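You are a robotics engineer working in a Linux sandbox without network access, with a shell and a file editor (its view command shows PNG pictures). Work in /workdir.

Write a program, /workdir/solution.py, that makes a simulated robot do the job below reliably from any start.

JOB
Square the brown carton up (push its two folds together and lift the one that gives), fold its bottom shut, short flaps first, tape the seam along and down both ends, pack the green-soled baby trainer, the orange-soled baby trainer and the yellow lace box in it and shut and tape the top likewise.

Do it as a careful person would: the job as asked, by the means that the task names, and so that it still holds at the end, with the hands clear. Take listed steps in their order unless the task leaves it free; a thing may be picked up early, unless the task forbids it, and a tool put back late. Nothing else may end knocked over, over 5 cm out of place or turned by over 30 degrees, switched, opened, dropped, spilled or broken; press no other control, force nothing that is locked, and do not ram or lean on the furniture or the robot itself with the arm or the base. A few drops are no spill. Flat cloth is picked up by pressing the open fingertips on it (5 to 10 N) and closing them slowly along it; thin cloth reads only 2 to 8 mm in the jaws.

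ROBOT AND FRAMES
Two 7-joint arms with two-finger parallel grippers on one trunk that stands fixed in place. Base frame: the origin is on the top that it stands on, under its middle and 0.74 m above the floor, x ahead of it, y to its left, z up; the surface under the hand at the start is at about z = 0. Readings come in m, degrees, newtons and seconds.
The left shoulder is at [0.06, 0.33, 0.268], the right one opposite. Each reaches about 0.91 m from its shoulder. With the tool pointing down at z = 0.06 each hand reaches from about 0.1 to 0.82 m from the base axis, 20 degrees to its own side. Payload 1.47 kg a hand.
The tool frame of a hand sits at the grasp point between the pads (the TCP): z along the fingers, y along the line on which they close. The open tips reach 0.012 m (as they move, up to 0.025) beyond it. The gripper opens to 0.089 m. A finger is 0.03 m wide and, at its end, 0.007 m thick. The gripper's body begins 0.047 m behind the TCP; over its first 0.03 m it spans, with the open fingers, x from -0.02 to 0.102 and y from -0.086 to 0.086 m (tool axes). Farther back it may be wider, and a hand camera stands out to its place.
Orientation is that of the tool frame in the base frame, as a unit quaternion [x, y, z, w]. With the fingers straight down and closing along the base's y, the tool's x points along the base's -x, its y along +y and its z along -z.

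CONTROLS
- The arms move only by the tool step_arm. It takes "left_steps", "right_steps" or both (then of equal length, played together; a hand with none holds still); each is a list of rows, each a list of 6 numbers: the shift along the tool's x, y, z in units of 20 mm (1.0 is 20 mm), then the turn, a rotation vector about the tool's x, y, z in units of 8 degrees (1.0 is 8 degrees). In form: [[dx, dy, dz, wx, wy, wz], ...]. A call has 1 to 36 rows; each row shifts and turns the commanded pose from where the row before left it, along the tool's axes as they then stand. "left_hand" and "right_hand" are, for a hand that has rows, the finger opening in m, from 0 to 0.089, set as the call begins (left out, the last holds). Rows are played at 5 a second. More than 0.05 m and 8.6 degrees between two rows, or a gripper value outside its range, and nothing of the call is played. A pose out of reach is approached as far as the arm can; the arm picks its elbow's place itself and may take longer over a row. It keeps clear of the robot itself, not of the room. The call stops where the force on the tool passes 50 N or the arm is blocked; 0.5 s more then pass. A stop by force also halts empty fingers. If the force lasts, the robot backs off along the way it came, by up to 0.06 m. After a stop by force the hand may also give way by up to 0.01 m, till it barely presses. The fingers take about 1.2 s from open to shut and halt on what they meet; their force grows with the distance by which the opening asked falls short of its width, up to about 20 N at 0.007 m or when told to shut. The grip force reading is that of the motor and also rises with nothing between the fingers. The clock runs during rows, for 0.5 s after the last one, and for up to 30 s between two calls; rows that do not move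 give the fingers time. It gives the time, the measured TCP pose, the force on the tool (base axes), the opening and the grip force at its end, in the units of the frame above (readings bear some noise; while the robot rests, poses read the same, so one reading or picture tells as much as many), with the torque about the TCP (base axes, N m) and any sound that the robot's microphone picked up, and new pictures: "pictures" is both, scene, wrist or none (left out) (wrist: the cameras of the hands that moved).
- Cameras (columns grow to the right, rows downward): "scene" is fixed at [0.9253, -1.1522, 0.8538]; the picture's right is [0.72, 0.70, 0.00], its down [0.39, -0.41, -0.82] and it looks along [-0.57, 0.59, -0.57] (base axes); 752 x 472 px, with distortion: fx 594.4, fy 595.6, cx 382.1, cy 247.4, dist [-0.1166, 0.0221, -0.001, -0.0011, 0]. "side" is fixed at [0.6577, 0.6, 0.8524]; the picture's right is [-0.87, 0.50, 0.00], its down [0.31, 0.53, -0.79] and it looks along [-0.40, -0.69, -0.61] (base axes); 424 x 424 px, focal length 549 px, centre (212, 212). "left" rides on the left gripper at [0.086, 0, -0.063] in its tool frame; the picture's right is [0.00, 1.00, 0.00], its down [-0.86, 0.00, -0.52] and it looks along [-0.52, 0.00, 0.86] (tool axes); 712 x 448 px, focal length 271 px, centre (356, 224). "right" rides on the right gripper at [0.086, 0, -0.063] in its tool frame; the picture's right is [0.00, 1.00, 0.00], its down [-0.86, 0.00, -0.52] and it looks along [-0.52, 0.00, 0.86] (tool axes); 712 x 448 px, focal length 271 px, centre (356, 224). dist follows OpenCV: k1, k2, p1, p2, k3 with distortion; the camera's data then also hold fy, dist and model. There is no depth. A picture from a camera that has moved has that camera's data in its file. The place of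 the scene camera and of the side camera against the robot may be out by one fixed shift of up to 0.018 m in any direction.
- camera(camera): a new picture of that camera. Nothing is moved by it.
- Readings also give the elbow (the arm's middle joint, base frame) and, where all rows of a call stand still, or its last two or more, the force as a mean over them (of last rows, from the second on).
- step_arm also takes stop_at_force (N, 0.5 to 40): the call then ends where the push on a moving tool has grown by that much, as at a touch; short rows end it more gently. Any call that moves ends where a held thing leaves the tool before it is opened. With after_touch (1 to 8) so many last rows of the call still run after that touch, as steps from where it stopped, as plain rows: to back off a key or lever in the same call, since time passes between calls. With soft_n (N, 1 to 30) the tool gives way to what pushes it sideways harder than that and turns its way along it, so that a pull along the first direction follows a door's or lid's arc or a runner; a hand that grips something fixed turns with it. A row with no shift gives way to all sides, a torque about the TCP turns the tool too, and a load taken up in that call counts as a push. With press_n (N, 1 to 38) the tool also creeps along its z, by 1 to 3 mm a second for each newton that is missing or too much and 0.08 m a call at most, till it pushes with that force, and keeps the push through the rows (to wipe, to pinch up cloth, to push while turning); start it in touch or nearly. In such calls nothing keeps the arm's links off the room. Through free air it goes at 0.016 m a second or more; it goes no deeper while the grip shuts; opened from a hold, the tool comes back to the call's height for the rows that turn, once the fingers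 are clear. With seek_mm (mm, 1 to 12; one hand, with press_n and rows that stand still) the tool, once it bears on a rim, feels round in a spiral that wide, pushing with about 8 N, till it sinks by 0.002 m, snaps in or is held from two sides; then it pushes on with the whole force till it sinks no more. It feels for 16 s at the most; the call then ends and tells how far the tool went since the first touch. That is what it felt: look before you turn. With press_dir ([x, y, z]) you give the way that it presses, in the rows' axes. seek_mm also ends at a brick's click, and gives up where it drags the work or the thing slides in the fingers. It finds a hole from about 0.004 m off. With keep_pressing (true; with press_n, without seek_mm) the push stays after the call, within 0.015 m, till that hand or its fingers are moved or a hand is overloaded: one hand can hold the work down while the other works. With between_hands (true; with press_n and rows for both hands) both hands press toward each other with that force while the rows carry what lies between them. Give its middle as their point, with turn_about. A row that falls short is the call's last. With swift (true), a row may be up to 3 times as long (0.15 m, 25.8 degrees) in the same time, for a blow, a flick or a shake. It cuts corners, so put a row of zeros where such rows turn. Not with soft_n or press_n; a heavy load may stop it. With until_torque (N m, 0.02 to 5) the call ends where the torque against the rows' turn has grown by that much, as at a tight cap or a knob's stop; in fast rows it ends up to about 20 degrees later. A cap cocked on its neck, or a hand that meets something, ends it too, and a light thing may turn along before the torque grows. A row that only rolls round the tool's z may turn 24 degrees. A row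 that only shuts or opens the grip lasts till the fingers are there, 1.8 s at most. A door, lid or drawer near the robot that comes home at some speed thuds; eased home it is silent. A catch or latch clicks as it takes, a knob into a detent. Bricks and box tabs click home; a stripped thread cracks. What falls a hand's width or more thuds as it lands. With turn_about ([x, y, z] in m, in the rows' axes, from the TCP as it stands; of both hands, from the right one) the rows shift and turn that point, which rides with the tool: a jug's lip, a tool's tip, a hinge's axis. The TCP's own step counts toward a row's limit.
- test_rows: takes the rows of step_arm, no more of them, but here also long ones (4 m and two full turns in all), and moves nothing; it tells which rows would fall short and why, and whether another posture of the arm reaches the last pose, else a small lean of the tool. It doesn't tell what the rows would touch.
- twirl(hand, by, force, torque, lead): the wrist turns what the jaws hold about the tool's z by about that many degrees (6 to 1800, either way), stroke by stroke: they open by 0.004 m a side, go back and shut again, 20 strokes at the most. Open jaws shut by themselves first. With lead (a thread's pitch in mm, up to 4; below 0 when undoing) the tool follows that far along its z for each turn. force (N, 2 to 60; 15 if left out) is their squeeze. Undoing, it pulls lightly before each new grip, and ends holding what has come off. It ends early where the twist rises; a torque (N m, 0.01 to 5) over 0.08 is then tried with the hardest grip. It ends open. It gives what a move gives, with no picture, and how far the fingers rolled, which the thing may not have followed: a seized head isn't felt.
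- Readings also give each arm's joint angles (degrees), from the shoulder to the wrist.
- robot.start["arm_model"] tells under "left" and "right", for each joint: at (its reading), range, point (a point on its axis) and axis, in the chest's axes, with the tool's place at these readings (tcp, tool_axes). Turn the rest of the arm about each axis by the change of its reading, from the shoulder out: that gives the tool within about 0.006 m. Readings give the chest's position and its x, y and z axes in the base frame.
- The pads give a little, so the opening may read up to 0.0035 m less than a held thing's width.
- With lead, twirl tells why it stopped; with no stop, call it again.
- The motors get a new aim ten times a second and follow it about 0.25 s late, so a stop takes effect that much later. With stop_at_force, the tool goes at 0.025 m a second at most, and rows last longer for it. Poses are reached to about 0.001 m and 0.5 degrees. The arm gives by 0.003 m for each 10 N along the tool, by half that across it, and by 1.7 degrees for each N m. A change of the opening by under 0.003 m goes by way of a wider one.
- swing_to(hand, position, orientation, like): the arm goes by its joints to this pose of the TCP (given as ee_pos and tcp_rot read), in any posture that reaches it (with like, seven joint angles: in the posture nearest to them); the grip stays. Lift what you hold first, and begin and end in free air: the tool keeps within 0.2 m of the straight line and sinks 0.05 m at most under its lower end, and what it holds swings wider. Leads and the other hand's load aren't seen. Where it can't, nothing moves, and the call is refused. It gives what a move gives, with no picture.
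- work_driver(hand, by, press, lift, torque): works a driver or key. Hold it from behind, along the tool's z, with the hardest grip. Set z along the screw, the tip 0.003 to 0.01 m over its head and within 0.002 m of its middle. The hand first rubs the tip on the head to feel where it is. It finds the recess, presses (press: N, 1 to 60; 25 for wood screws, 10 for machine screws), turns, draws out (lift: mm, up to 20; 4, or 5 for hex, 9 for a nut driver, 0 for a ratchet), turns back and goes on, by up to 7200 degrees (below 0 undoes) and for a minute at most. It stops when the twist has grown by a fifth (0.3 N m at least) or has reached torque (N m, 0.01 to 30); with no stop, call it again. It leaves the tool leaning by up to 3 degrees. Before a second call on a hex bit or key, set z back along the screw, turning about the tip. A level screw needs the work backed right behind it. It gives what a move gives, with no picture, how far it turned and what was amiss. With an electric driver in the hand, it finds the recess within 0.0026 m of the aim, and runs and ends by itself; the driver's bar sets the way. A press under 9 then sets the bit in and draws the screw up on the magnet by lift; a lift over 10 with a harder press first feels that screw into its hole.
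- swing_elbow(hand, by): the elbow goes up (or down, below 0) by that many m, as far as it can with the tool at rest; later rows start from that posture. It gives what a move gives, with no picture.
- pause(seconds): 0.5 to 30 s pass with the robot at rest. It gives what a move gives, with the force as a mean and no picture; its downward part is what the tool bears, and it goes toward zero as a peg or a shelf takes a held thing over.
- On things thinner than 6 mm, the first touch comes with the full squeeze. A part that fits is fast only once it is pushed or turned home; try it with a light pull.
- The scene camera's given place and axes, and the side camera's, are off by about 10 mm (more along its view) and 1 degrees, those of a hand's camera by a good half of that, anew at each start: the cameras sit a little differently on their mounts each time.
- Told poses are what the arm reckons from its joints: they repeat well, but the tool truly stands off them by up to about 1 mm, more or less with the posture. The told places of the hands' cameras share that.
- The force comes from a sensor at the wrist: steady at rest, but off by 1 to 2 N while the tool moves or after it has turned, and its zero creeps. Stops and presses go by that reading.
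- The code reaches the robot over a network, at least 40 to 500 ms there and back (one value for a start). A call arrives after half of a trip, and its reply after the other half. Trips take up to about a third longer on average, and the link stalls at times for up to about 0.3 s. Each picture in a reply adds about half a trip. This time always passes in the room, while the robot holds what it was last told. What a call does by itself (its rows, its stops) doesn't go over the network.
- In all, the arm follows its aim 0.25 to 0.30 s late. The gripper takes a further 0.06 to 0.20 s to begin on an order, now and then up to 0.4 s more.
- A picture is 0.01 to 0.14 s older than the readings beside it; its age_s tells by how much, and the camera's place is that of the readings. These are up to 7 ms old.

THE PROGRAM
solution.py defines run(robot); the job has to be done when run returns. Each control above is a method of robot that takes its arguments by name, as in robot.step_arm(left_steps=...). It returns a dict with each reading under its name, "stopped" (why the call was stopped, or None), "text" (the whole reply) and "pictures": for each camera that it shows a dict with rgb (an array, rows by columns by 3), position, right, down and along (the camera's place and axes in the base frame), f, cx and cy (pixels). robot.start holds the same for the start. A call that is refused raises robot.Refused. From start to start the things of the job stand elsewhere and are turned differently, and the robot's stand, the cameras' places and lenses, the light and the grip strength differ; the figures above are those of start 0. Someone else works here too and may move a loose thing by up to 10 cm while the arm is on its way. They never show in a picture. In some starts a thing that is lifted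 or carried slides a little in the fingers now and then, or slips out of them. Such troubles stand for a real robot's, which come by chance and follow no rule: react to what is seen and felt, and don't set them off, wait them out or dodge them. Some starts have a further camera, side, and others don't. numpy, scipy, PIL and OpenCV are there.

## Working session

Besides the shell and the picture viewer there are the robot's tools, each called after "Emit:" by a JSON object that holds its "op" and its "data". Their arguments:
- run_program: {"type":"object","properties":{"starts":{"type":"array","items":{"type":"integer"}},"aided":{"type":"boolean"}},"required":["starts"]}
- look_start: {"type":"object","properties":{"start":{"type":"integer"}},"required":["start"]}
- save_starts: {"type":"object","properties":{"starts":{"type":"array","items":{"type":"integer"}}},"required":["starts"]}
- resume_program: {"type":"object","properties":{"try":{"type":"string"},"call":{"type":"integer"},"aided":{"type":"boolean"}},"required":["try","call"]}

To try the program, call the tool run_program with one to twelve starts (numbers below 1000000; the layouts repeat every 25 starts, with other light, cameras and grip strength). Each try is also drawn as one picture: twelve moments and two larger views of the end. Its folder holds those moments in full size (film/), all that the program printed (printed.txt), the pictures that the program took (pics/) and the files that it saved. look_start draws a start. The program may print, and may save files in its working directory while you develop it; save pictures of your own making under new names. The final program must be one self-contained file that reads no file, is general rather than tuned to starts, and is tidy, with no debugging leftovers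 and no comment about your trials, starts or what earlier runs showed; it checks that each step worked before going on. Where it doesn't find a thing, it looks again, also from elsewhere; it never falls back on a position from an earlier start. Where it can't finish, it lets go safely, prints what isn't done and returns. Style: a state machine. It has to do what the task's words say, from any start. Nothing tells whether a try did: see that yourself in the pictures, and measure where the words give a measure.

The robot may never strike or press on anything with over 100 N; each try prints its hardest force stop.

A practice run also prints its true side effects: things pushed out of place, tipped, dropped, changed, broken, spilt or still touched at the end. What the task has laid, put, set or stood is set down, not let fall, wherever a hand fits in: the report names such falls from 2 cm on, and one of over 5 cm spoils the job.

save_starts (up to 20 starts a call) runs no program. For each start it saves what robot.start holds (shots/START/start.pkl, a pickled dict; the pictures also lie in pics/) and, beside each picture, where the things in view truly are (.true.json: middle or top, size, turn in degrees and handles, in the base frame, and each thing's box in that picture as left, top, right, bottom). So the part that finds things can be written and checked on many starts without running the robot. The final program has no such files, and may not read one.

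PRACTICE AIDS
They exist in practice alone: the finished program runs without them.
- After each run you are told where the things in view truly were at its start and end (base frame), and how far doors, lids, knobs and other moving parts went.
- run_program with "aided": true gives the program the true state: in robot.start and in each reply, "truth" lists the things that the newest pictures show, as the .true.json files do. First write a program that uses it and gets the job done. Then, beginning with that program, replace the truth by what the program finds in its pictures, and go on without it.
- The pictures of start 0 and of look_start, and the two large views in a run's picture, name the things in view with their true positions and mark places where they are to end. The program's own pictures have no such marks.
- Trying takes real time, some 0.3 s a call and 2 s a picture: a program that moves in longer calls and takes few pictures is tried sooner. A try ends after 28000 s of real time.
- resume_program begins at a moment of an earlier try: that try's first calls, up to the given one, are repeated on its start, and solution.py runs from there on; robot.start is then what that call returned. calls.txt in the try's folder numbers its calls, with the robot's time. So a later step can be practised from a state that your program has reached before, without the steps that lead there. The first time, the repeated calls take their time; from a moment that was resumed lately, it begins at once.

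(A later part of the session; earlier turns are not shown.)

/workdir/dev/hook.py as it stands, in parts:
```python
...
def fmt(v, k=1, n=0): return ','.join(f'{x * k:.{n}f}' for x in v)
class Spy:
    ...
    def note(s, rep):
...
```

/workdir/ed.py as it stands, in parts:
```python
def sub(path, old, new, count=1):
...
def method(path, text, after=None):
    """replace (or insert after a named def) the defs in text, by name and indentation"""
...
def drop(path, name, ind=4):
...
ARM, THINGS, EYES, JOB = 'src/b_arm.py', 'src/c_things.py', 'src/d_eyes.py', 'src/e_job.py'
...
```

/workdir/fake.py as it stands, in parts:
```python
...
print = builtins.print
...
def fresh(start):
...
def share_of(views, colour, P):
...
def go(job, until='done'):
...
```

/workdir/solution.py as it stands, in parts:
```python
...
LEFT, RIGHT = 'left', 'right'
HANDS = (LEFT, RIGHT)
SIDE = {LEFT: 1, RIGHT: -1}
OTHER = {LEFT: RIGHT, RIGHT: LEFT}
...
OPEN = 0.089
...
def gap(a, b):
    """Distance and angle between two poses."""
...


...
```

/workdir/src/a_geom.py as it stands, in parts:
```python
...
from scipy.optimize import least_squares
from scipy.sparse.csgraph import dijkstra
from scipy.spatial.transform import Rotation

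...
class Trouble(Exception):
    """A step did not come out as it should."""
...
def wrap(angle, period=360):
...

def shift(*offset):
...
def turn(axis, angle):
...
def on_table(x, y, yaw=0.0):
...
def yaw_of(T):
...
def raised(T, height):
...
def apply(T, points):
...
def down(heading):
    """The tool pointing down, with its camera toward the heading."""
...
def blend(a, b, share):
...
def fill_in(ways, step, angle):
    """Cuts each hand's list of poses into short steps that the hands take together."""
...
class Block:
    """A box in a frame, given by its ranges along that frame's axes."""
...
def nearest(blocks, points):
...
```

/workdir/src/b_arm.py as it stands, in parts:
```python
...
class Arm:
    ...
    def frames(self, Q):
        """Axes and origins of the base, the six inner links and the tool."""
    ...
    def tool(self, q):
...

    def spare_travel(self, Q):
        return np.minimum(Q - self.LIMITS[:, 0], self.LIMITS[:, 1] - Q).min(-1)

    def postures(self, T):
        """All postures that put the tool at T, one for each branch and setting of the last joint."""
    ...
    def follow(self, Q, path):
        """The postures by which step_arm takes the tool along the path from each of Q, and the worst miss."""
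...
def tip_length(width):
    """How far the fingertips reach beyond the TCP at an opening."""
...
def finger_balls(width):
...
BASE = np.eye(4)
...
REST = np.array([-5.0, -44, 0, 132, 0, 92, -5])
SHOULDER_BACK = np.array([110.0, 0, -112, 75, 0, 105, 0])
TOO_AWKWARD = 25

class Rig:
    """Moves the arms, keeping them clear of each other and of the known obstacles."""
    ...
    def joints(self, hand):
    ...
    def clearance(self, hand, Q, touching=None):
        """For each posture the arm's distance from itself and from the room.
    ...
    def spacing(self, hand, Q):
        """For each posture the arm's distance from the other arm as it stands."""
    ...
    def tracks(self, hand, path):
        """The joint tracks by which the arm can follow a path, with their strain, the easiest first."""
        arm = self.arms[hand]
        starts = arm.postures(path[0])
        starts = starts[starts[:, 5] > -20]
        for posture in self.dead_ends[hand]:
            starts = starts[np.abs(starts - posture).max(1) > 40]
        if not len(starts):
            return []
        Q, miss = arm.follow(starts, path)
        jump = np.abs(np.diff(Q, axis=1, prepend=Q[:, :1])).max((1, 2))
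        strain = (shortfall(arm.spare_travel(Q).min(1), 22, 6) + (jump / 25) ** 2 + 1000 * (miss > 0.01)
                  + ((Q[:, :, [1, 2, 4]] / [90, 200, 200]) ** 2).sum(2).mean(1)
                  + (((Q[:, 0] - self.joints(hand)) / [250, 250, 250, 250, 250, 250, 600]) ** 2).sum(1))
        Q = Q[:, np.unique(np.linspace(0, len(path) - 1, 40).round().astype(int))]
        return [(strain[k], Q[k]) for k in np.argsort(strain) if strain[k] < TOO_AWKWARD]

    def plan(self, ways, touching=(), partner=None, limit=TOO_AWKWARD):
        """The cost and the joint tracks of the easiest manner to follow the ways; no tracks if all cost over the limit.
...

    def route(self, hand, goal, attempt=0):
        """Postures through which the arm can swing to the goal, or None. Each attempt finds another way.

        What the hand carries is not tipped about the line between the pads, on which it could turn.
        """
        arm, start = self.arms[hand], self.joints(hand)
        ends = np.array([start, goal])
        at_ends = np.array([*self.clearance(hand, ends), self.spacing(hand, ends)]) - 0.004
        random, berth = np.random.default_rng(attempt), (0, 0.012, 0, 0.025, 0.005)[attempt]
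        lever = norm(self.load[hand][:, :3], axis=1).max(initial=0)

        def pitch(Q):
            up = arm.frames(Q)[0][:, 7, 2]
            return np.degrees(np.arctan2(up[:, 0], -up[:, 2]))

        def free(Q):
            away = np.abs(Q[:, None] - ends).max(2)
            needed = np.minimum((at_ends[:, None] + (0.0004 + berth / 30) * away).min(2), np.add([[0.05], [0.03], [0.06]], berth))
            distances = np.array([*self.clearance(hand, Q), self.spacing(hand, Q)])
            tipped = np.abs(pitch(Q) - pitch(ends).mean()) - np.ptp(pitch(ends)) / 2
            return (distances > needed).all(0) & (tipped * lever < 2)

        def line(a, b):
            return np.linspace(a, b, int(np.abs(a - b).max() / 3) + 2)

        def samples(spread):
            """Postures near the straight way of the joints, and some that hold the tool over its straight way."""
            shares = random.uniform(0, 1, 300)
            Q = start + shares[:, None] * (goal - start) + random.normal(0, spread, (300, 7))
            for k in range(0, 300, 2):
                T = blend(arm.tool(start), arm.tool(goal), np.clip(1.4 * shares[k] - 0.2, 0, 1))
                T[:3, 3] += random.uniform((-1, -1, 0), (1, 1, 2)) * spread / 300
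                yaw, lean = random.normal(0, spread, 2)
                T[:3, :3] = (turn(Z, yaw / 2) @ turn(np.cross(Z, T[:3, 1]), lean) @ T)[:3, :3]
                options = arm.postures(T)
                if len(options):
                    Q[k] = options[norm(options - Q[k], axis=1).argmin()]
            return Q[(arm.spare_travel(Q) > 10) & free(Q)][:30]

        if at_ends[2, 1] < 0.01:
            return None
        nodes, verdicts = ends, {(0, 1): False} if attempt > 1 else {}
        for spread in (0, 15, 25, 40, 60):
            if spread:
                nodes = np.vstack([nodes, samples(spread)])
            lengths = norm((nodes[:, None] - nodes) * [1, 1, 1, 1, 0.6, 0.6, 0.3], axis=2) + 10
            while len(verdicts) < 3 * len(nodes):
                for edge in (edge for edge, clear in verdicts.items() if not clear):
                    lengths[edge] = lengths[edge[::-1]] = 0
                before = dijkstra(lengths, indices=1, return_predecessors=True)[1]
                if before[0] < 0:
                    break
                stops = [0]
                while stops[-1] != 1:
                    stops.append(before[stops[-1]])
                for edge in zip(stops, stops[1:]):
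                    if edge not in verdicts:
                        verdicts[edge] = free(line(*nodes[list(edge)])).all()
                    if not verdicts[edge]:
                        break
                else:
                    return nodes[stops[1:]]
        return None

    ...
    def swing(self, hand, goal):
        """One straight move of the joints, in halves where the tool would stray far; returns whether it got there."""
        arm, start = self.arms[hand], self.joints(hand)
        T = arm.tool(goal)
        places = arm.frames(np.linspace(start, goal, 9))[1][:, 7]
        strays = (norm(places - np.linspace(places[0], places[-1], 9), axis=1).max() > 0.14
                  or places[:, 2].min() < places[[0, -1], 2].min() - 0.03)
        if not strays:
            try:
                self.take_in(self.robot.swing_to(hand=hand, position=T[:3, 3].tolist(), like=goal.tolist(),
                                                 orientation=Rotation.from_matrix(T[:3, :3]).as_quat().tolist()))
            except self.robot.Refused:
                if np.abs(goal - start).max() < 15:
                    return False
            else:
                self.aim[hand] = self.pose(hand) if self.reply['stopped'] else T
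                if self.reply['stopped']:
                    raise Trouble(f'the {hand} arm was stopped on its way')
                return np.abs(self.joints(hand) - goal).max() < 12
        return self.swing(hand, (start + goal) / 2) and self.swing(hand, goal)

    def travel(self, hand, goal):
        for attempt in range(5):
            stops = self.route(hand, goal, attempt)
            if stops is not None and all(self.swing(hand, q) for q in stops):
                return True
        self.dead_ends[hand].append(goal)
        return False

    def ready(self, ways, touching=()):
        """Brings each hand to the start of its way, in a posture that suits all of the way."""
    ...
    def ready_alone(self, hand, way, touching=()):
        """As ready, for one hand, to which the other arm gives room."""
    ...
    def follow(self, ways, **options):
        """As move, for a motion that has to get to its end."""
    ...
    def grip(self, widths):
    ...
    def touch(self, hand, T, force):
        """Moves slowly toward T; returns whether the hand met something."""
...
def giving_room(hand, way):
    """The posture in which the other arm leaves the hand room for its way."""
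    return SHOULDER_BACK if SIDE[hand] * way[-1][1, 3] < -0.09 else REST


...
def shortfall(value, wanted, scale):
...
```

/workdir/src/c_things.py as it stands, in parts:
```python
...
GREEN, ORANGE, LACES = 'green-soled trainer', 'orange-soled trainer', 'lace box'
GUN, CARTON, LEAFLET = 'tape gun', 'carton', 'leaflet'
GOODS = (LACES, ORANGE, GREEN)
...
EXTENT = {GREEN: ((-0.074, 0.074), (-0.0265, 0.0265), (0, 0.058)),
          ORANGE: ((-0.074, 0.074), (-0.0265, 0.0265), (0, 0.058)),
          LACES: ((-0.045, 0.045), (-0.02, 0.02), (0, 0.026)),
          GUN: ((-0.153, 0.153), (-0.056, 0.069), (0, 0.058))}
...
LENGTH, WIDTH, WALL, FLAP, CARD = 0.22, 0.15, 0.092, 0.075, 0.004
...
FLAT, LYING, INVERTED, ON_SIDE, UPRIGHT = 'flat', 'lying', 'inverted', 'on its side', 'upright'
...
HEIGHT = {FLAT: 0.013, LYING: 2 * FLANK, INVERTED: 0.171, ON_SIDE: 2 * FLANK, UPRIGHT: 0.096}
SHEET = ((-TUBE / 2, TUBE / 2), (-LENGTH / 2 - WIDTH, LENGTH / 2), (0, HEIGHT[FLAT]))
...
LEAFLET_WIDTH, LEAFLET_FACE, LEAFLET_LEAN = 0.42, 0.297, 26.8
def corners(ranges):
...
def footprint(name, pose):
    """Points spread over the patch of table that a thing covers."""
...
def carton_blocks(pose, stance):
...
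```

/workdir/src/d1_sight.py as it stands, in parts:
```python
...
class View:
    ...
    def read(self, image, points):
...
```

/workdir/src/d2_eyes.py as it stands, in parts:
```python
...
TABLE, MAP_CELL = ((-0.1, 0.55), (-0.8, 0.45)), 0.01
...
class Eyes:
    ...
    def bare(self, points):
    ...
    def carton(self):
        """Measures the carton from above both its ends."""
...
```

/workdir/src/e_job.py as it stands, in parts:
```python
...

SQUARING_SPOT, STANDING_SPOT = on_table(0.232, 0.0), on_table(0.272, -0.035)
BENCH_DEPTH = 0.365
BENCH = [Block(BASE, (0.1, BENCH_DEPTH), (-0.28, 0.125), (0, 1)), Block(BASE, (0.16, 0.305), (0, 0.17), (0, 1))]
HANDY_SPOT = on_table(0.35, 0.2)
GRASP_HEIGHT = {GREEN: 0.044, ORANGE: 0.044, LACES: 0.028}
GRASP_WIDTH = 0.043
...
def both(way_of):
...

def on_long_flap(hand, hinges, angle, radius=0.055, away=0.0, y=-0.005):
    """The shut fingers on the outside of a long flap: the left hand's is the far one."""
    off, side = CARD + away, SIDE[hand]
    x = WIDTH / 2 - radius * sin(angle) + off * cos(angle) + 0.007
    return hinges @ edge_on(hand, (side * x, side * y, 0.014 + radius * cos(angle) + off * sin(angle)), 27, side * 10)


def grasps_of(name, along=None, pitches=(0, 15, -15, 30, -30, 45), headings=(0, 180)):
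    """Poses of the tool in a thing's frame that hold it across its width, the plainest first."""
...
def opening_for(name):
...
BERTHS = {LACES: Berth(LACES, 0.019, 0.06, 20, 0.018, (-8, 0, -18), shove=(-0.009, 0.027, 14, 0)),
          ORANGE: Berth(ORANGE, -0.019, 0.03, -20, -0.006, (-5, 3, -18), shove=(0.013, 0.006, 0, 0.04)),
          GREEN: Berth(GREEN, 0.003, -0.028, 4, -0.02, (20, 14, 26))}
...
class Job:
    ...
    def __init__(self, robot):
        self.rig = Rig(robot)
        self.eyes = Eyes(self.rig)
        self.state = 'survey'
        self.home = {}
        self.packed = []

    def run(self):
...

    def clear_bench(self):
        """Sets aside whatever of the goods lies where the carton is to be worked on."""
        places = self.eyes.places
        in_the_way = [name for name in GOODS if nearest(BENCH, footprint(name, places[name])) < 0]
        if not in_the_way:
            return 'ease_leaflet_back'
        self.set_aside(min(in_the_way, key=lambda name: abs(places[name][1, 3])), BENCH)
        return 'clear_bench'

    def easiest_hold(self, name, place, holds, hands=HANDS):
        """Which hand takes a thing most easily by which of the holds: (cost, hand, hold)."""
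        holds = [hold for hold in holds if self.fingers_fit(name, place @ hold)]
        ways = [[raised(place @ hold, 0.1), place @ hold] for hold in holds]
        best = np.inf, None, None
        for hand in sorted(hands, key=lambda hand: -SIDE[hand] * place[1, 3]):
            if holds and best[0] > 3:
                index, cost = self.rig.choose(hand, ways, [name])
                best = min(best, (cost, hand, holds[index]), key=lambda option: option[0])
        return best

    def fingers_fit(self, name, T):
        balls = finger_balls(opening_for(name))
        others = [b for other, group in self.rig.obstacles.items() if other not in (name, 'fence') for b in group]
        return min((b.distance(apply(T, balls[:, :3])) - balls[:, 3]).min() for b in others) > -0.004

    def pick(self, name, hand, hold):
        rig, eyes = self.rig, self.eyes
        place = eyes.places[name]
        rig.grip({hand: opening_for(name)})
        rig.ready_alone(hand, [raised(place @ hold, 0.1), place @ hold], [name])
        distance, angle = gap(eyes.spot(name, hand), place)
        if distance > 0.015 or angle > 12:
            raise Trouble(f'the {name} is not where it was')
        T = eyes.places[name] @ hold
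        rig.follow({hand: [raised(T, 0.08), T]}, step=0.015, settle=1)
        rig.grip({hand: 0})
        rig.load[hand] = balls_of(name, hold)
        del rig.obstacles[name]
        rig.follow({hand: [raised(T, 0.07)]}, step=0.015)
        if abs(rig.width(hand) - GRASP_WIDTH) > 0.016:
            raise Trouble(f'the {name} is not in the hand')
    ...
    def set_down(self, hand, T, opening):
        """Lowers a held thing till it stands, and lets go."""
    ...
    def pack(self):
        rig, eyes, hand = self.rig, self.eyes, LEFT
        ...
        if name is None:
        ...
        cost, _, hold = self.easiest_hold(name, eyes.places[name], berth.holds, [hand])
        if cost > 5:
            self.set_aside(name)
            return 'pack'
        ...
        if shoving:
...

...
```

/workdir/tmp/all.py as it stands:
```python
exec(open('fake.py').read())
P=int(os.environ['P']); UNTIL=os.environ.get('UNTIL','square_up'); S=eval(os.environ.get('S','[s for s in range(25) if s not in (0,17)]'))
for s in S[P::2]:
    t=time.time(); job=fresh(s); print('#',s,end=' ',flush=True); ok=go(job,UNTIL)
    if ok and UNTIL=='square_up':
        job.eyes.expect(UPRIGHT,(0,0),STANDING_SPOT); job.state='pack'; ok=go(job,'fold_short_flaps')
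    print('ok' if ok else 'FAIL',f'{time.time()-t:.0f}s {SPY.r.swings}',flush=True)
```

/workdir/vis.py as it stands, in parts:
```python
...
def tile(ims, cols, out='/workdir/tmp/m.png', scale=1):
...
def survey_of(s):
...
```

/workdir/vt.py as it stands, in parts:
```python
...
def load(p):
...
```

```bash
cd /workdir && cp src/b_arm.py tmp/b_arm_prm.py && python3 - <<'EOF'
from ed import *
method(ARM, '''
    def route(self, hand, goal, attempt=0):
        """Postures through which the arm can swing to the goal, or None. Each attempt finds another way.

        Two trees of free swings grow from both ends till they meet. What the hand carries is
        not tipped about the line between the pads, on which it could turn.
        """
        arm, start = self.arms[hand], self.joints(hand)
        ends = np.array([start, goal])
        at_ends = np.array([*self.clearance(hand, ends), self.spacing(hand, ends)]) - 0.004
        random, berth = np.random.default_rng(attempt), (0, 0.012, 0, 0.025, 0.005)[attempt]
        lever = norm(self.load[hand][:, :3], axis=1).max(initial=0)
        pitches, first, last = arm.pitch(ends), arm.tool(start), arm.tool(goal)

        def free(Q):
            away = np.abs(Q[:, None] - ends).max(2)
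            needed = np.minimum((at_ends[:, None] + (0.0002 + berth / 40) * away).min(2), np.add([[0.05], [0.03], [0.06]], berth))
            distances = np.array([*self.clearance(hand, Q), self.spacing(hand, Q)])
            tipped = np.abs(arm.pitch(Q) - pitches.mean()) - np.ptp(pitches) / 2
            return (distances > needed).all(0) & (tipped * lever < 2) & (arm.spare_travel(Q) > min(8, *arm.spare_travel(ends)) - 1)

        def advance(a, b):
            """How far the arm gets from a toward b."""
            line = np.linspace(a, b, int(np.abs(a - b).max() / 3) + 2)
            for k in range(1, len(line), 12):
                blocked = np.flatnonzero(~free(line[k:k + 12]))
                if len(blocked):
                    return line[max(k + blocked[0] - 2, 0)]
            return b

        def sample(spread, kind):
            """A posture near the straight way of the joints, or one that holds the tool over its straight way."""
            share = np.clip(random.uniform(-0.2, 1.2), 0, 1)
            q = start + share * (goal - start) + random.normal(0, spread, 7)
            if kind:
                T = blend(first, last, share)
                T[:3, 3] += random.uniform((-1, -1, 0), (1, 1, 2)) * spread / 250
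                yaw, lean = random.normal(0, spread, 2)
                T[:3, :3] = (turn(Z, yaw / 2) @ turn(np.cross(Z, T[:3, 1]), lean) @ T)[:3, :3]
                q = min(arm.postures(T), key=lambda option: norm(option - q), default=q)
            return q

        def grow(tree, target):
            branch = min(tree, key=lambda branch: norm((branch[-1] - target) * [1, 1, 1, 1, 0.6, 0.6, 0.3]))
            tree.append([*branch, advance(branch[-1], target)])
            return tree[-1] if (tree[-1][-1] != branch[-1]).any() else tree.pop()

        if at_ends[2, 1] < 0.01:
            return None
        if attempt < 2 and advance(start, goal) is goal:
            return [goal]
        trees = [[start]], [[goal]]
        for k in range(700):
            branch = grow(trees[k % 2], sample(random.uniform(10, min(25 + k / 4, 70)), k // 2 % 2))
            other = grow(trees[1 - k % 2], branch[-1])
            if other[-1] is branch[-1]:
                way, stops = (other + branch[::-1] if k % 2 else branch + other[::-1]), [start]
                while len(way) > 1:
                    beyond = range(len(way) - 1 - (len(stops) == 1), 1, -1)
                    way = way[next((i for i in beyond if advance(way[0], way[i]) is way[i]), 1):]
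                    stops.append(way[0])
                return stops[1:]
        return None
''')
method(ARM, '''
    def pitch(self, Q):
        """How far the tool is tipped from pointing down, about the line between its pads."""
        up = self.frames(Q)[0][:, 7, 2]
        return np.degrees(np.arctan2(up[:, 0], -up[:, 2]))
''', after='spare_travel')
sub('src/a_geom.py', "from scipy.sparse.csgraph import dijkstra\n", "")
sub(ARM, "[110.0, 0, -112, 75, 0, 105, 0]", "[110.0, 0, -112, 50, 0, 130, 0]")
sub(ARM, """            if stops is not None and all(self.swing(hand, q) for q in stops):
                return True
""", """            if stops is None and attempt == 0:
                break
            if stops is not None and all(self.swing(hand, q) for q in stops):
                return True
""")
open('fake.py','a').write('''
_route = Rig.route
def route(s, h, g, a=0):
    t = time.time(); r = _route(s, h, g, a); e = np.array([s.joints(h), g]); t = time.time() - t
    if r is None and t > .5 or t > 4: print('    route', h[0], 'none' if r is None else len(r), f'{t:.0f}s', fmt(e[0]), '>', fmt(e[1]), fmt(np.array([*s.clearance(h, e), s.spacing(h, e)]).ravel(), 1000), len(s.load[h]))
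    return r
Rig.route = route
''')
EOF
T=400 ./par tmp/all.py
```

```text
# 1 EXC pack no hand gets at the lace box [('pack', 369), ('set_aside', 191)]
FAIL 3s 36
# 3     plan set_aside 4.3 mut 418 | l 20,-23,-20,158,151,-16,25 o/r 83,22 lim 14
    route l none 5s -155,-74,-69,161,-58,111,15 > 20,-23,-20,158,151,-16,25 91,94,53,22,285,422 4
    plan set_aside 9.3 mut 487 | l -166,22,161,157,163,-15,10 o/r 72,26 lim 8
    route l none 4s -155,-74,-69,161,-58,111,15 > -166,22,161,157,163,-15,10 91,82,53,28,285,487 4
    plan set_aside 17.5 mut 370 | l 145,50,-134,178,79,30,120 o/r 48,26 lim 3
    route l none 3s -155,-74,-69,161,-58,111,15 > 145,50,-134,178,79,30,120 91,48,53,63,285,370 4
    plan set_aside inf
EXC pack the work is out of reach for the left arm [('pack', 369), ('set_aside', 204), ('ready_alone', 377), ('ready', 367)]
FAIL 20s 31
# 5 ok 5s 63
# 7 ok 6s 72
# 9 ok 7s 73
# 11 EXC clear_bench there is no room for the green-soled trainer [('clear_bench', 137), ('set_aside', 201)]
FAIL 2s 18
# 13 EXC clear_bench there is no room for the green-soled trainer [('clear_bench', 137), ('set_aside', 201)]
FAIL 2s 17
# 15     plan place_sheet 7.7 mut 30 | l 38,22,45,121,-22,45,-25 o/r 118,33 lim 39
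    route l none 4s 19,-43,15,130,20,86,120 > 148,-38,-32,163,-36,81,-20 141,86,56,27,330,268 0
    plan pick 4.3 mut 268 | l -43,35,159,164,-32,77,-25 o/r 61,26 lim 13
    route l none 4s -43,30,157,166,-33,70,-23 > 0,6,-0,128,0,76,-0 70,143,35,54,270,418 4
    route l none 4s -43,30,157,166,-33,70,-23 > -117,-14,115,128,10,77,-10 70,130,35,54,270,467 4
    route l none 4s -43,30,157,166,-33,70,-23 > 46,9,-47,128,5,76,-5 70,144,35,54,270,429 4
    route l none 4s -43,30,157,166,-33,70,-23 > -102,-56,89,125,41,95,-40 70,132,35,54,270,309 4
EXC pack the work is out of reach for the left arm [('pack', 369), ('set_aside', 204), ('ready_alone', 377), ('ready', 367)]
FAIL 25s 30
# 18 EXC clear_bench there is no room for the green-soled trainer [('clear_bench', 137), ('set_aside', 201)]
FAIL 3s 24
# 20     route l none 5s 19,-43,15,130,20,86,120 > 117,-27,13,159,-6,75,-20 141,94,56,40,330,293 0
    route l none 5s 19,-43,15,130,20,86,120 > -24,29,154,158,-20,79,-5 141,88,56,60,330,293 0
    route l none 4s -156,-68,-73,155,-51,103,30 > 24,6,-22,128,3,76,-0 102,144,35,59,273,422 4
    route l none 4s -156,-68,-73,155,-51,103,30 > -29,7,33,128,-2,76,5 102,144,35,48,273,429 4
== pack 20.8s 15 swings
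    route l none 3s 88,84,-105,157,56,132,155 > -4,-15,-7,156,50,61,-135 70,101,30,38,213,418 4
    route l none 5s 88,84,-105,157,56,132,155 > 140,16,-152,155,56,68,-140 70,103,30,38,213,459 4
    route l none 5s 88,84,-105,157,56,132,155 > 97,37,-114,153,70,91,-150 70,107,30,38,213,367 4
    plan set_aside 5.9 mut 367 | l -83,-37,66,153,70,91,-150 o/r 53,38 lim 14
    route l none 4s 88,84,-105,157,56,132,155 > -83,-37,66,153,70,91,-150 70,63,30,38,213,367 4
EXC pack the work is out of reach for the left arm [('pack', 369), ('set_aside', 204), ('ready_alone', 377), ('ready', 367)]
FAIL 43s 57
# 22     plan place_sheet 7.5 mut 30 | l 55,20,26,119,-13,44,-5 o/r 124,31 lim 38
    plan pick 3.2 mut 45 | r -11,-55,96,117,67,56,155 o/r 150,23 lim 20
    plan pick 3.5 mut 268 | l 153,79,-116,162,57,74,20 o/r 78,31 lim 15
ok 13s 87
# 24     plan place_sheet 22.7 mut 8 | l 51,23,33,117,-18,45,5 o/r 122,24 lim 38
    plan place_sheet 23.3 mut 8 | l 19,53,76,113,-58,66,30 o/r 101,67 lim 44
    plan place_sheet 23.9 mut 8 | l -129,-23,-147,117,-18,45,5 o/r 124,24 lim 24
    plan place_sheet inf
EXC place_sheet the work is out of reach for the left arm [('place_sheet', 257), ('ready_alone', 377), ('ready', 367)]
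FAIL 4s 25
# 2     plan pick 4.2 mut 39 | r 152,37,-53,104,-1,57,100 o/r 153,34 lim 23
    route r 5 5s 30,-49,-0,135,10,88,120 > 152,37,-53,104,-1,57,100 135,153,162,35,443,40 0
    route r none 4s 151,40,-52,105,1,53,100 > 20,39,75,119,-72,76,130 153,148,34,22,47,91 4
    plan set_aside 4.0 mut 86 | r -160,-39,-105,119,-72,76,130 o/r 153,22 lim 15
    route r none 4s 151,40,-52,105,1,53,100 > -160,-39,-105,119,-72,76,130 153,153,34,22,47,91 4
    plan set_aside 24.6 mut 86 | r 78,14,7,123,-43,50,115 o/r 150,-10 lim 49
    route r none 3s 151,40,-52,105,1,53,100 > 78,14,7,123,-43,50,115 153,151,34,-10,47,91 4
    plan set_aside inf
EXC pack the work is out of reach for the right arm [('pack', 369), ('set_aside', 204), ('ready_alone', 377), ('ready', 367)]
FAIL 23s 39
# 4    !! pick:169 r own 132 room 22 mut 21 lim 17 q -6,-53,107,126,51,29,-156
    route r none 3s -6,-53,107,126,51,29,-156 > 20,39,75,119,-72,76,-50 132,148,22,22,21,91 4
    plan set_aside 3.6 mut 86 | r -160,-39,-105,119,-72,76,-50 o/r 153,22 lim 15
    route r none 3s -6,-53,107,126,51,29,-156 > -160,-39,-105,119,-72,76,-50 132,153,22,22,21,91 4
    plan set_aside 24.9 mut 86 | r 78,14,7,123,-43,50,-65 o/r 150,-10 lim 58
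    route r none 3s -6,-53,107,126,51,29,-156 > 78,14,7,123,-43,50,-65 132,151,22,-10,21,91 4
    plan set_aside inf
EXC pack the work is out of reach for the right arm [('pack', 369), ('set_aside', 204), ('ready_alone', 377), ('ready', 367)]
FAIL 21s 38
# 6     plan ease_leaflet_back 7.3 mut 73 | l -21,-25,84,139,22,43,145 o/r 91,24 lim 29 | r 127,68,-125,169,60,69,35 o/r 65,21 lim 10
    plan pick 4.6 mut 49 | r -4,-53,101,125,49,34,-155 o/r 133,16 lim 17
   !! pick:169 r own 133 room 17 mut 17 lim 17 q -7,-54,106,125,52,30,-156
    route r none 3s -7,-54,106,125,52,30,-156 > 45,41,1,77,21,84,40 133,149,17,25,18,228 4
    route r none 3s -7,-54,106,125,52,30,-156 > -105,-51,132,74,51,98,25 133,136,17,25,18,212 4
    route r none 4s -7,-54,106,125,52,30,-156 > 75,51,-48,74,51,98,25 133,136,17,25,18,212 4
    plan set_aside 5.4 mut 199 | r -98,-96,65,73,115,140,20 o/r 63,22 lim 12
    route r none 3s -7,-54,106,125,52,30,-156 > -98,-96,65,73,115,140,20 133,63,17,25,18,209 4
EXC pack the work is out of reach for the right arm [('pack', 369), ('set_aside', 204), ('ready_alone', 377), ('ready', 367)]
FAIL 19s 39
# 8     plan place_sheet 22.7 mut 8 | l 51,23,33,117,-18,45,5 o/r 122,24 lim 38
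    plan place_sheet 23.3 mut 8 | l 19,53,76,113,-58,66,30 o/r 101,67 lim 44
    plan place_sheet 23.9 mut 8 | l -129,-23,-147,117,-18,45,5 o/r 124,24 lim 24
    plan place_sheet inf
EXC place_sheet the work is out of reach for the left arm [('place_sheet', 257), ('ready_alone', 377), ('ready', 367)]
FAIL 2s 22
# 10     plan pick 6.4 mut 249 | l 150,-50,-47,163,-28,90,20 o/r 69,13 lim 12
ok 9s 58
# 12     plan ease_leaflet_back 8.4 mut 133 | l 40,-13,8,151,-9,35,140 o/r 106,76 lim 23 | r 152,72,-124,170,57,68,75 o/r 60,36 lim 8
   !! ease_leaflet_back:233 r own 60 room 65 mut 160 lim 8 q 148,60,-101,173,79,52,69
    plan pick 3.9 mut 42 | r 27,56,83,109,-44,79,-110 o/r 151,27 lim 56
    route l none 3s 98,56,-114,154,45,87,155 > 34,-22,21,141,24,43,-50 95,127,32,44,277,175 4
ok 14s 82
# 14 ok 5s 63
# 16     route l none 4s -147,-73,-68,161,-59,110,11 > 24,6,-22,128,3,76,-0 89,144,56,59,258,422 4
    route l 3 4s -147,-73,-68,161,-59,110,11 > -29,7,33,128,-2,76,5 89,144,56,48,258,429 4
ok 17s 70
# 19     plan pick 3.9 mut 267 | l 155,83,-116,163,65,76,-10 o/r 76,37 lim 14
ok 9s 72
# 21    !! pick:169 r own 118 room 40 mut 17 lim 24 q 10,45,72,132,-78,23,-151
ok 12s 61
# 23     route l none 5s -154,-62,-68,159,-59,101,1 > -7,6,13,128,1,76,5 94,144,57,46,294,419 4
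    route l none 4s -154,-62,-68,159,-59,101,1 > 42,8,-38,128,7,76,-0 94,144,57,46,294,428 4
ok 19s 61
```

```bash
cd /workdir && python3 - <<'EOF'
from ed import *
method(ARM, '''
    def choose(self, ways, touching=(), hands=HANDS):
        """The first of the ways that one arm follows with ease while the other gives room, or else
        the least awkward: (cost, hand, index)."""
        best = TOO_AWKWARD, None, None
        for (index, way), hand in itertools.product(enumerate(ways), hands):
            cost = self.plan({hand: way}, touching, giving_room(hand, way), best[0])[0]
            if cost < best[0]:
                best = cost, hand, index
            if cost < EASY:
                break
        return best
''')
sub(ARM, "TOO_AWKWARD = 25", "EASY, FAIR, TOO_AWKWARD = 1.3, 3, 25")
sub(ARM, "SIDE[hand] * way[-1][1, 3] < -0.09", "min(SIDE[hand] * T[1, 3] for T in way) < -0.09")
sub(ARM, "+ ((Q[:, :, [1, 2, 4]] / [90, 200, 200]) ** 2).sum(2).mean(1)", "+ ((Q[:, :, [0, 1, 2, 4]] / [125, 90, 140, 200]) ** [6, 2, 4, 2]).sum(2).mean(1)")
sub(JOB, "HANDY_SPOT = on_table(0.35, 0.2)\n", "")
sub(JOB, "(0.1, BENCH_DEPTH), (-0.28, 0.125), (0, 1)), Block(BASE, (0.16, 0.305), (0, 0.17), (0, 1))]", "(0.1, BENCH_DEPTH), (-0.28, 0.125), (0, 1)), Block(BASE, (0.16, 0.305), (-0.32, 0.17), (0, 1))]")
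sub(JOB, "        self.packed = []\n", "        self.laid_out, self.packed = [], []\n")
method(JOB, '''
    def clear_bench(self):
        """Lays the goods where they are out of the carton's way and easy to pack from."""
        places = self.eyes.places
        taken = BENCH + [Block(T, *SHEET) for T in fill_in({CARTON: sheet_way(places[CARTON])}, 0.03, 10)[CARTON]]
        for name in sorted(GOODS, key=lambda name: (name == LACES, abs(places[name][1, 3]))):
            awkward = name not in self.laid_out and self.packing_cost(name, places[name]) > FAIR
            if awkward or nearest(taken, footprint(name, places[name])) < 0:
                self.set_aside(name, taken)
                self.laid_out.append(name)
                return 'clear_bench'
        return 'ease_leaflet_back'

    def others(self, name):
        return [block for other, group in self.rig.obstacles.items() if other not in (name, 'fence') for block in group]

    def easiest_hold(self, name, place, holds, hands=HANDS):
        """Which hand takes a thing most easily by which of the holds: (cost, hand, hold)."""
        fingers = finger_balls(opening_for(name))
        holds = [hold for hold in holds if nearest(self.others(name), apply(place @ hold, fingers[:, :3])) > 0.01]
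        cost, hand, index = self.rig.choose([[raised(place @ hold, 0.1), place @ hold] for hold in holds], [name], hands)
        return cost, hand, holds[index] if hand else None

    def packing_cost(self, name, place):
        """How awkward it will be to take a thing from a place once the carton stands."""
        self.rig.obstacles[UPRIGHT] = carton_blocks(STANDING_SPOT, UPRIGHT)
        cost = self.easiest_hold(name, place, BERTHS[name].holds, [LEFT])[0]
        del self.rig.obstacles[UPRIGHT]
        return cost

    def free_spots(self, name, taken):
        """Places with bare table all round, those first that look handy for the left arm."""
        place, others, spots = self.eyes.places[name], self.others(name), []
        shoulders = np.array([arm.shoulder[:2] for arm in self.rig.arms.values()])
        for yaw in range(-180, 180, 30):
            patch = footprint(name, turn(Z, yaw))
            for middle in corners((np.arange(0.16, 0.53, 0.02), np.arange(-0.44, 0.4, 0.02), [0])):
                points, out = patch + middle, middle[:2] - shoulders[0]
                if (self.eyes.bare(points) and norm(points[:, None, :2] - shoulders, axis=2).min() > 0.1
                        and all(block.distance(points).min() > 0.012 for block in taken)
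                        and (room := nearest(others, points)) > 0.025):
                    heading = wrap(yaw - np.degrees(np.arctan2(out[1], out[0])), 180 if name == LACES else 360)
                    spots.append((((norm(out) - 0.36) / 0.3) ** 2 + shortfall(norm(out), 0.29, 0.04) + (heading / 130) ** 4
                                  + shortfall(room, 0.05, 0.02) + (wrap(yaw - yaw_of(place)) / 200) ** 2, *middle[:2], yaw))
        spots.sort()
        while spots:
            _, x, y, yaw = spots[0]
            yield on_table(x, y, yaw)
            spots = [spot for spot in spots if spot[3] != yaw or np.hypot(spot[1] - x, spot[2] - y) > 0.05]

    def set_aside(self, name, taken=()):
        """Moves one of the goods to a free spot, if it can to one from where it is easy to pack."""
        rig = self.rig
        if name == LACES and self.eyes.places[name][0, 3] < 0.1:
            self.draw_out(name)
        _, hand, hold = self.easiest_hold(name, self.eyes.places[name], grasps_of(name))
        if not hand:
            raise Trouble(f'no hand gets at the {name}')
        best = TOO_AWKWARD, None
        for spot in itertools.islice(self.free_spots(name, taken), 100):
            cost = self.easiest_hold(name, spot, [hold], [hand])[0]
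            if cost < best[0]:
                best = min(best, (cost + min(self.packing_cost(name, spot), 2 * FAIR), spot), key=lambda option: option[0])
            if best[0] < 2 * EASY:
                break
        if best[1] is None:
            raise Trouble(f'there is no room for the {name}')
        T = best[1] @ hold
        self.pick(name, hand, hold)
        rig.ready_alone(hand, [raised(T, 0.09), T])
        self.set_down(hand, T, opening_for(name))
        rig.follow({hand: [raised(T, 0.1)]})
        self.eyes.note(name, best[1])
        self.eyes.spot(name, hand)

    def slide(self, name, target, holds, opening):
        """Slides a flat-topped thing to the target under the fingertips, set on it as one of the holds says."""
        rig, place = self.rig, self.eyes.places[name]
        rig.grip(both(lambda hand: opening))
        ways = [[raised(place @ hold, 0.07), *(blend(place, target, share) @ hold for share in np.linspace(0, 1, 9))] for hold in holds]
        _, hand, index = rig.choose(ways, [name])
        if not hand:
            raise Trouble(f'no hand gets at the {name}')
        rig.ready_alone(hand, ways[index], [name])
        way = ways[index][1:]
        rig.follow({hand: [raised(way[0], 0.012)]}, step=0.01)
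        if not rig.touch(hand, raised(way[0], -0.012), 5):
            raise Trouble(f'the fingers do not meet the {name}')
        way = [raised(T, rig.aim[hand][2, 3] - T[2, 3] - 0.002) for T in way]
        rig.follow({hand: way[:1]}, settle=1)
        rig.follow({hand: way[1:]}, step=0.008, angle=3, settle=1)
        rig.follow({hand: [raised(way[-1], 0.09)]})
        self.eyes.note(name, target)

    def draw_out(self, name):
        """Slides a thing forward out of the bay between the arms' bases, where no hand can close on it."""
        place, others = self.eyes.places[name], self.others(name)

        def room(target):
            return min(nearest(others, footprint(name, blend(place, target, share))) / share for share in (0.3, 0.65, 1))

        target = max((on_table(0.135, y, yaw_of(place)) for y in (0.13, 0.11, 0.15, 0.09, 0.17)), key=lambda T: min(room(T), 0.05))
        top = shift(0, 0, EXTENT[name][2][1] + 0.004) @ turn(Z, -yaw_of(place))
        self.slide(name, target, [top @ turn(Z, toward) @ turn(Y, tilt) @ down(heading) @ shift(0, 0, -tip_length(0))
                                  for tilt in (25, 38) for toward in (-20, -45, 5, 30) for heading in (-90, 90)], 0)
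        self.eyes.look_at(name)

    def ease_leaflet_back(self):
        """Pushes each end of the leaflet's foot back a little if it reaches onto the bench."""
        rig, leaflet = self.rig, self.eyes.places.get(LEAFLET)
        foot = np.outer(np.linspace(-0.5, 0.5, 15), Y) * LEAFLET_WIDTH + 0.01 * Z
        if leaflet is None or nearest(BENCH, apply(leaflet, foot)) > 0:
            return 'place_sheet'
        line = min(BENCH_DEPTH, self.home[LEAFLET][0, 3] + 0.03)
        rig.grip(both(lambda hand: 0))
        for x, y, _ in sorted(apply(leaflet, foot[[2, -3]]), key=lambda end: end[0]):
            ways = [[shift(along, y, z) @ turn(Y, -10) @ down(heading) @ shift(0, 0, -tip_length(0))
                     for along, z in ((x - 0.03, 0.1), (x - 0.03, 0.024), (line + 0.004, 0.024), (line - 0.02, 0.1))]
                    for heading in (90, -90)]
            _, hand, index = rig.choose(ways, [LEAFLET, CARTON])
            if hand and x < line + 0.01:
                rig.ready_alone(hand, ways[index], [LEAFLET, CARTON])
                rig.follow({hand: ways[index]}, step=0.005, stop_at_force=15)
        self.eyes.note(LEAFLET, on_table(line + 0.001, leaflet[1, 3]))
        return 'place_sheet'

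    def place_sheet(self):
        """Slides the flat carton to where both hands can reach its folds."""
        sheet = self.eyes.carton()
        distance, angle = gap(sheet, SQUARING_SPOT)
        if distance < 0.008 and angle < 2.5:
            return 'square_up'
        holds = [shift(x, y - WIDTH / 2, HEIGHT[FLAT] + tip_length(OPEN)) @ down(heading)
                 for x, y in ((0, 0), (0, 0.04), (0.02, 0.08), (0.02, 0.12)) for heading in (90, -90)]
        self.slide(CARTON, sheet_way(sheet)[1], holds, OPEN)
        return 'place_sheet'
''', after='clear_bench')
drop(JOB,'fingers_fit')
method(JOB, '''
def sheet_way(sheet):
    """The places through which the flat carton goes to the squaring spot. It is turned round clear of the mast."""
    strokes = int(np.ceil(abs(yaw_of(sheet)) / 65))
    yaws = np.linspace(yaw_of(sheet), 0, strokes + 1) if strokes > 1 else ()
    stops = [TURNING_SPOT @ turn(Z, yaw) @ shift(0, WIDTH / 2, 0) for yaw in yaws]
    return [sheet, *(T for T in stops if gap(T, sheet)[0] > 0.025), SQUARING_SPOT]
''', after='on_long_flap')
sub(JOB, "SQUARING_SPOT, STANDING_SPOT = ", "TURNING_SPOT, SQUARING_SPOT, STANDING_SPOT = on_table(0.285, -0.075), ")
method(EYES, '''
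    def look_at(self, name):
        """Measures a thing from well above it."""
        ways = [[shift(self.places[name][:3, 3]) @ down(heading) @ shift(0.04, 0, -0.24)] for heading in range(0, 360, 45)]
        _, hand, index = self.rig.choose(ways)
        if not hand:
            raise Trouble(f'no hand gets over the {name}')
        self.rig.ready_alone(hand, ways[index])
        return self.spot(name, hand, distance=0.13, angle=180)
''', after='spot')
sub(JOB, "        if cost > 5:\n", "        if cost > 2 * FAIR:\n")
EOF
T=400 ./par tmp/all.py
```

```text
# 1 ok 8s 59
# 3 ok 9s 66
# 5 ok 8s 69
# 7    !! pick:180 r own 153 room 85 mut 26 lim 69 q 65,44,10,73,9,64,84
ok 6s 65
# 9 ok 10s 79
# 11 EXC clear_bench there is no room for the green-soled trainer [('clear_bench', 145), ('set_aside', 220)]
FAIL 2s 19
# 13     plan set_aside 9.6 mut 427 | r -27,5,8,132,21,42,85 o/r 136,4 lim 47
   !! set_down:264 r own 136 room 4 mut 427 lim 47 q -27,15,9,134,25,30,80
   !! set_down:265 r own 136 room 4 mut 427 lim 47 q -27,18,10,134,26,27,78
   !! set_down:266 r own 136 room 4 mut 427 lim 47 q -27,18,10,134,26,27,78
   !! set_aside:225 r own 136 room 4 mut 427 lim 47 q -27,4,8,132,21,44,86
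ok 11s 76
# 15 ok 6s 62
# 18     plan pick 4.7 mut 274 | l 126,64,-126,162,55,92,20 o/r 76,21 lim 14
ok 12s 73
# 20 ok 10s 73
# 22     plan slide 7.0 mut 32 | r 14,46,72,133,-47,13,70 o/r 96,26 lim 40
ok 9s 70
# 24 ok 6s 65
# 2 ok 10s 67
# 4     plan slide 3.8 mut 40 | r 14,41,70,133,-24,12,50 o/r 90,25 lim 38
ok 8s 68
# 6     plan pick 7.2 mut 31 | r 56,24,25,107,-9,37,-10 o/r 153,65 lim 71
   !! pick:180 r own 153 room 68 mut 28 lim 71 q 56,27,24,109,-11,33,-9
    plan set_aside 5.1 mut 238 | r 86,69,-78,74,67,85,-75 o/r 144,12 lim 42
ok 12s 74
# 8     route l none 5s 110,0,-112,50,0,130,0 > -5,-44,0,132,0,92,-5 80,139,60,62,50,43 0
EXC clear_bench the left arm has no free way [('clear_bench', 145), ('set_aside', 223), ('ready_alone', 378), ('rest', 374)]
FAIL 6s 17
# 10     plan pick 3.0 mut 279 | l 136,61,-116,152,35,94,135 o/r 72,37 lim 23
ok 10s 67
# 12 ok 19s 91
# 14 ok 8s 65
# 16 ok 10s 66
# 19 ok 9s 68
# 21 ok 9s 68
# 23 ok 6s 70
```

```bash
cd /workdir && python3 - <<'EOF'
from ed import *
method(ARM, '''
    def stands_at(self, hand, posture):
        return np.abs(self.joints(hand) - posture).max() < 12

    def rest(self, hand, posture=REST):
        """Takes the hand up and out of the way, if need be after the other."""
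        if not (self.stands_at(hand, posture) or self.travel(hand, posture)
                or self.travel(OTHER[hand], REST) and self.travel(hand, posture)):
            raise Trouble(f'the {hand} arm has no free way')

    def ready_alone(self, hand, way, touching=()):
        """As ready, for one hand, to which the other arm gives room."""
        if not self.stands_at(OTHER[hand], SHOULDER_BACK):
            self.rest(OTHER[hand], giving_room(hand, way))
        self.ready({hand: way}, touching)
''', after='ready')
sub(ARM, "return np.abs(self.joints(hand) - goal).max() < 12", "return self.stands_at(hand, goal)")
open('fake.py','a').write('''
def plot(job):
    e = job.eyes; im = cv2.resize(np.uint8(e.bare_map[::-1, ::-1] * 100 + 155), None, fx=5, fy=5, interpolation=0)[..., None].repeat(3, 2)
    for n, g in [*job.rig.obstacles.items(), ('bench', BENCH)]:
        for b in g * (n != 'fence'):
            P = apply(b.frame, corners(np.c_[-b.half, b.half])); u = np.int32(np.c_[.45 - P[:, 1], .55 - P[:, 0]] * 500)
            cv2.polylines(im, [cv2.convexHull(u)], True, dict(g=(0, 160, 0), o=(0, 120, 255), b=(255, 150, 150), t=(0, 0, 255)).get(n[0], (0, 0, 0)))
    for y in (.33, -.33): cv2.circle(im, (int((.45 - y) * 500), 245), 32, (0, 0, 0))
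    return im
''')
EOF
python3 - <<'EOF'
exec(open('fake.py').read())
ims=[]
for s in (11,13):
    job=fresh(s); go(job,'clear_bench'); a=plot(job); go(job,'ease_leaflet_back'); ims.append(np.hstack([a,plot(job)]))
cv2.imwrite('tmp/m.png',np.vstack(ims))
EOF
```

```text
EXC clear_bench there is no room for the green-soled trainer [('clear_bench', 145), ('set_aside', 220)]
    plan set_aside 9.6 mut 496 | r -27,5,8,132,21,42,85 o/r 136,4 lim 47
   !! set_down:264 r own 136 room 4 mut 496 lim 47 q -27,15,9,134,25,30,80
   !! set_down:265 r own 136 room 4 mut 496 lim 47 q -27,18,10,134,26,27,78
   !! set_down:266 r own 136 room 4 mut 496 lim 47 q -27,18,10,134,26,27,78
   !! set_aside:225 r own 136 room 4 mut 496 lim 47 q -27,4,8,132,21,44,86
```

View /workdir/tmp/m.png

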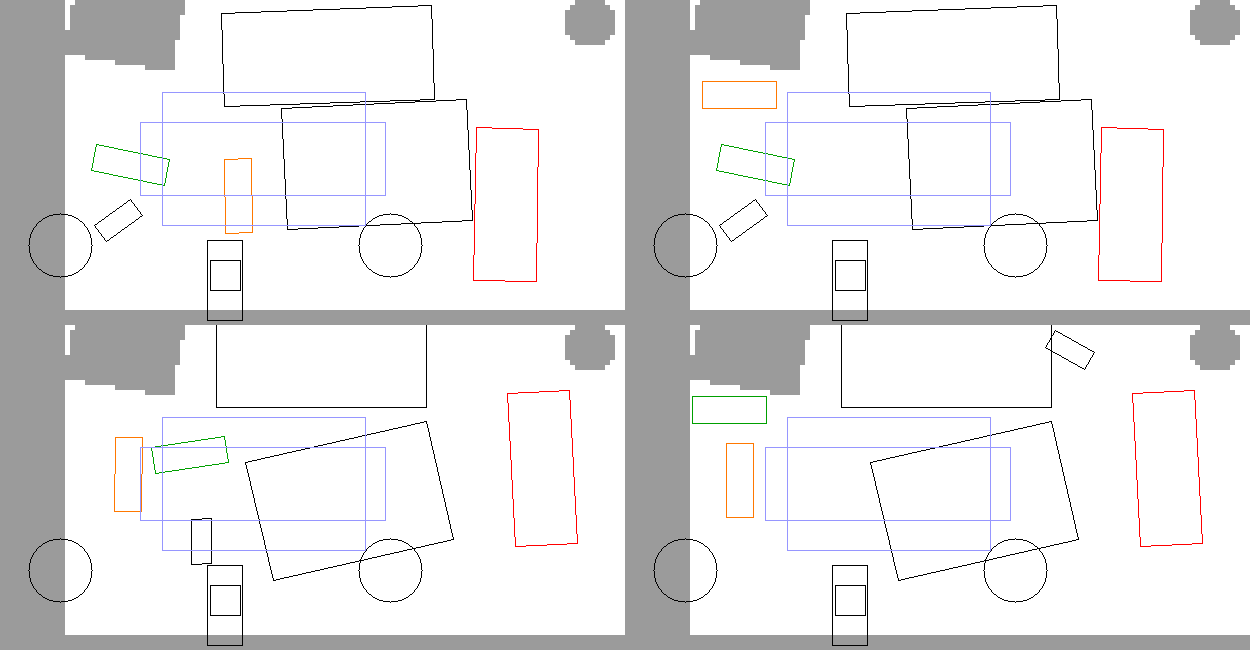

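```bash
cd /workdir && python3 - <<'EOF'
exec(open('vis.py').read())
ims=[]
for s in (11,0):
    vs,tr,pairs,M,G=survey_of(s)
    cells = np.stack(np.meshgrid(*(np.arange(*span, MAP_CELL) for span in TABLE), 0, indexing='ij'), -1)[:, :, 0]
    sh=share_of(vs,'grey',cells); im=np.uint8(np.nan_to_num(sh)*255)[...,None].repeat(3,2); im[np.isnan(sh)]=(0,0,120); im[sh<=.25]=(120,0,0)
    im=cv2.resize(im[::-1,::-1],None,fx=5,fy=5,interpolation=0)
    for y in (.33, -.33): cv2.circle(im, (int((.45 - y) * 500), 245), 32, (0, 255, 0))
    ims.append(im)
ims.append(cv2.resize(cv2.imread('shots/11/pics/000_scene.png')[:,:,::-1],(625,325)));ims.append(cv2.resize(cv2.imread(sorted(glob.glob('runs/034_start11/pics/*left.png'))[1])[:,:,::-1],(625,325)))
tile(ims,2)
EOF
```

```text
(no output)
```

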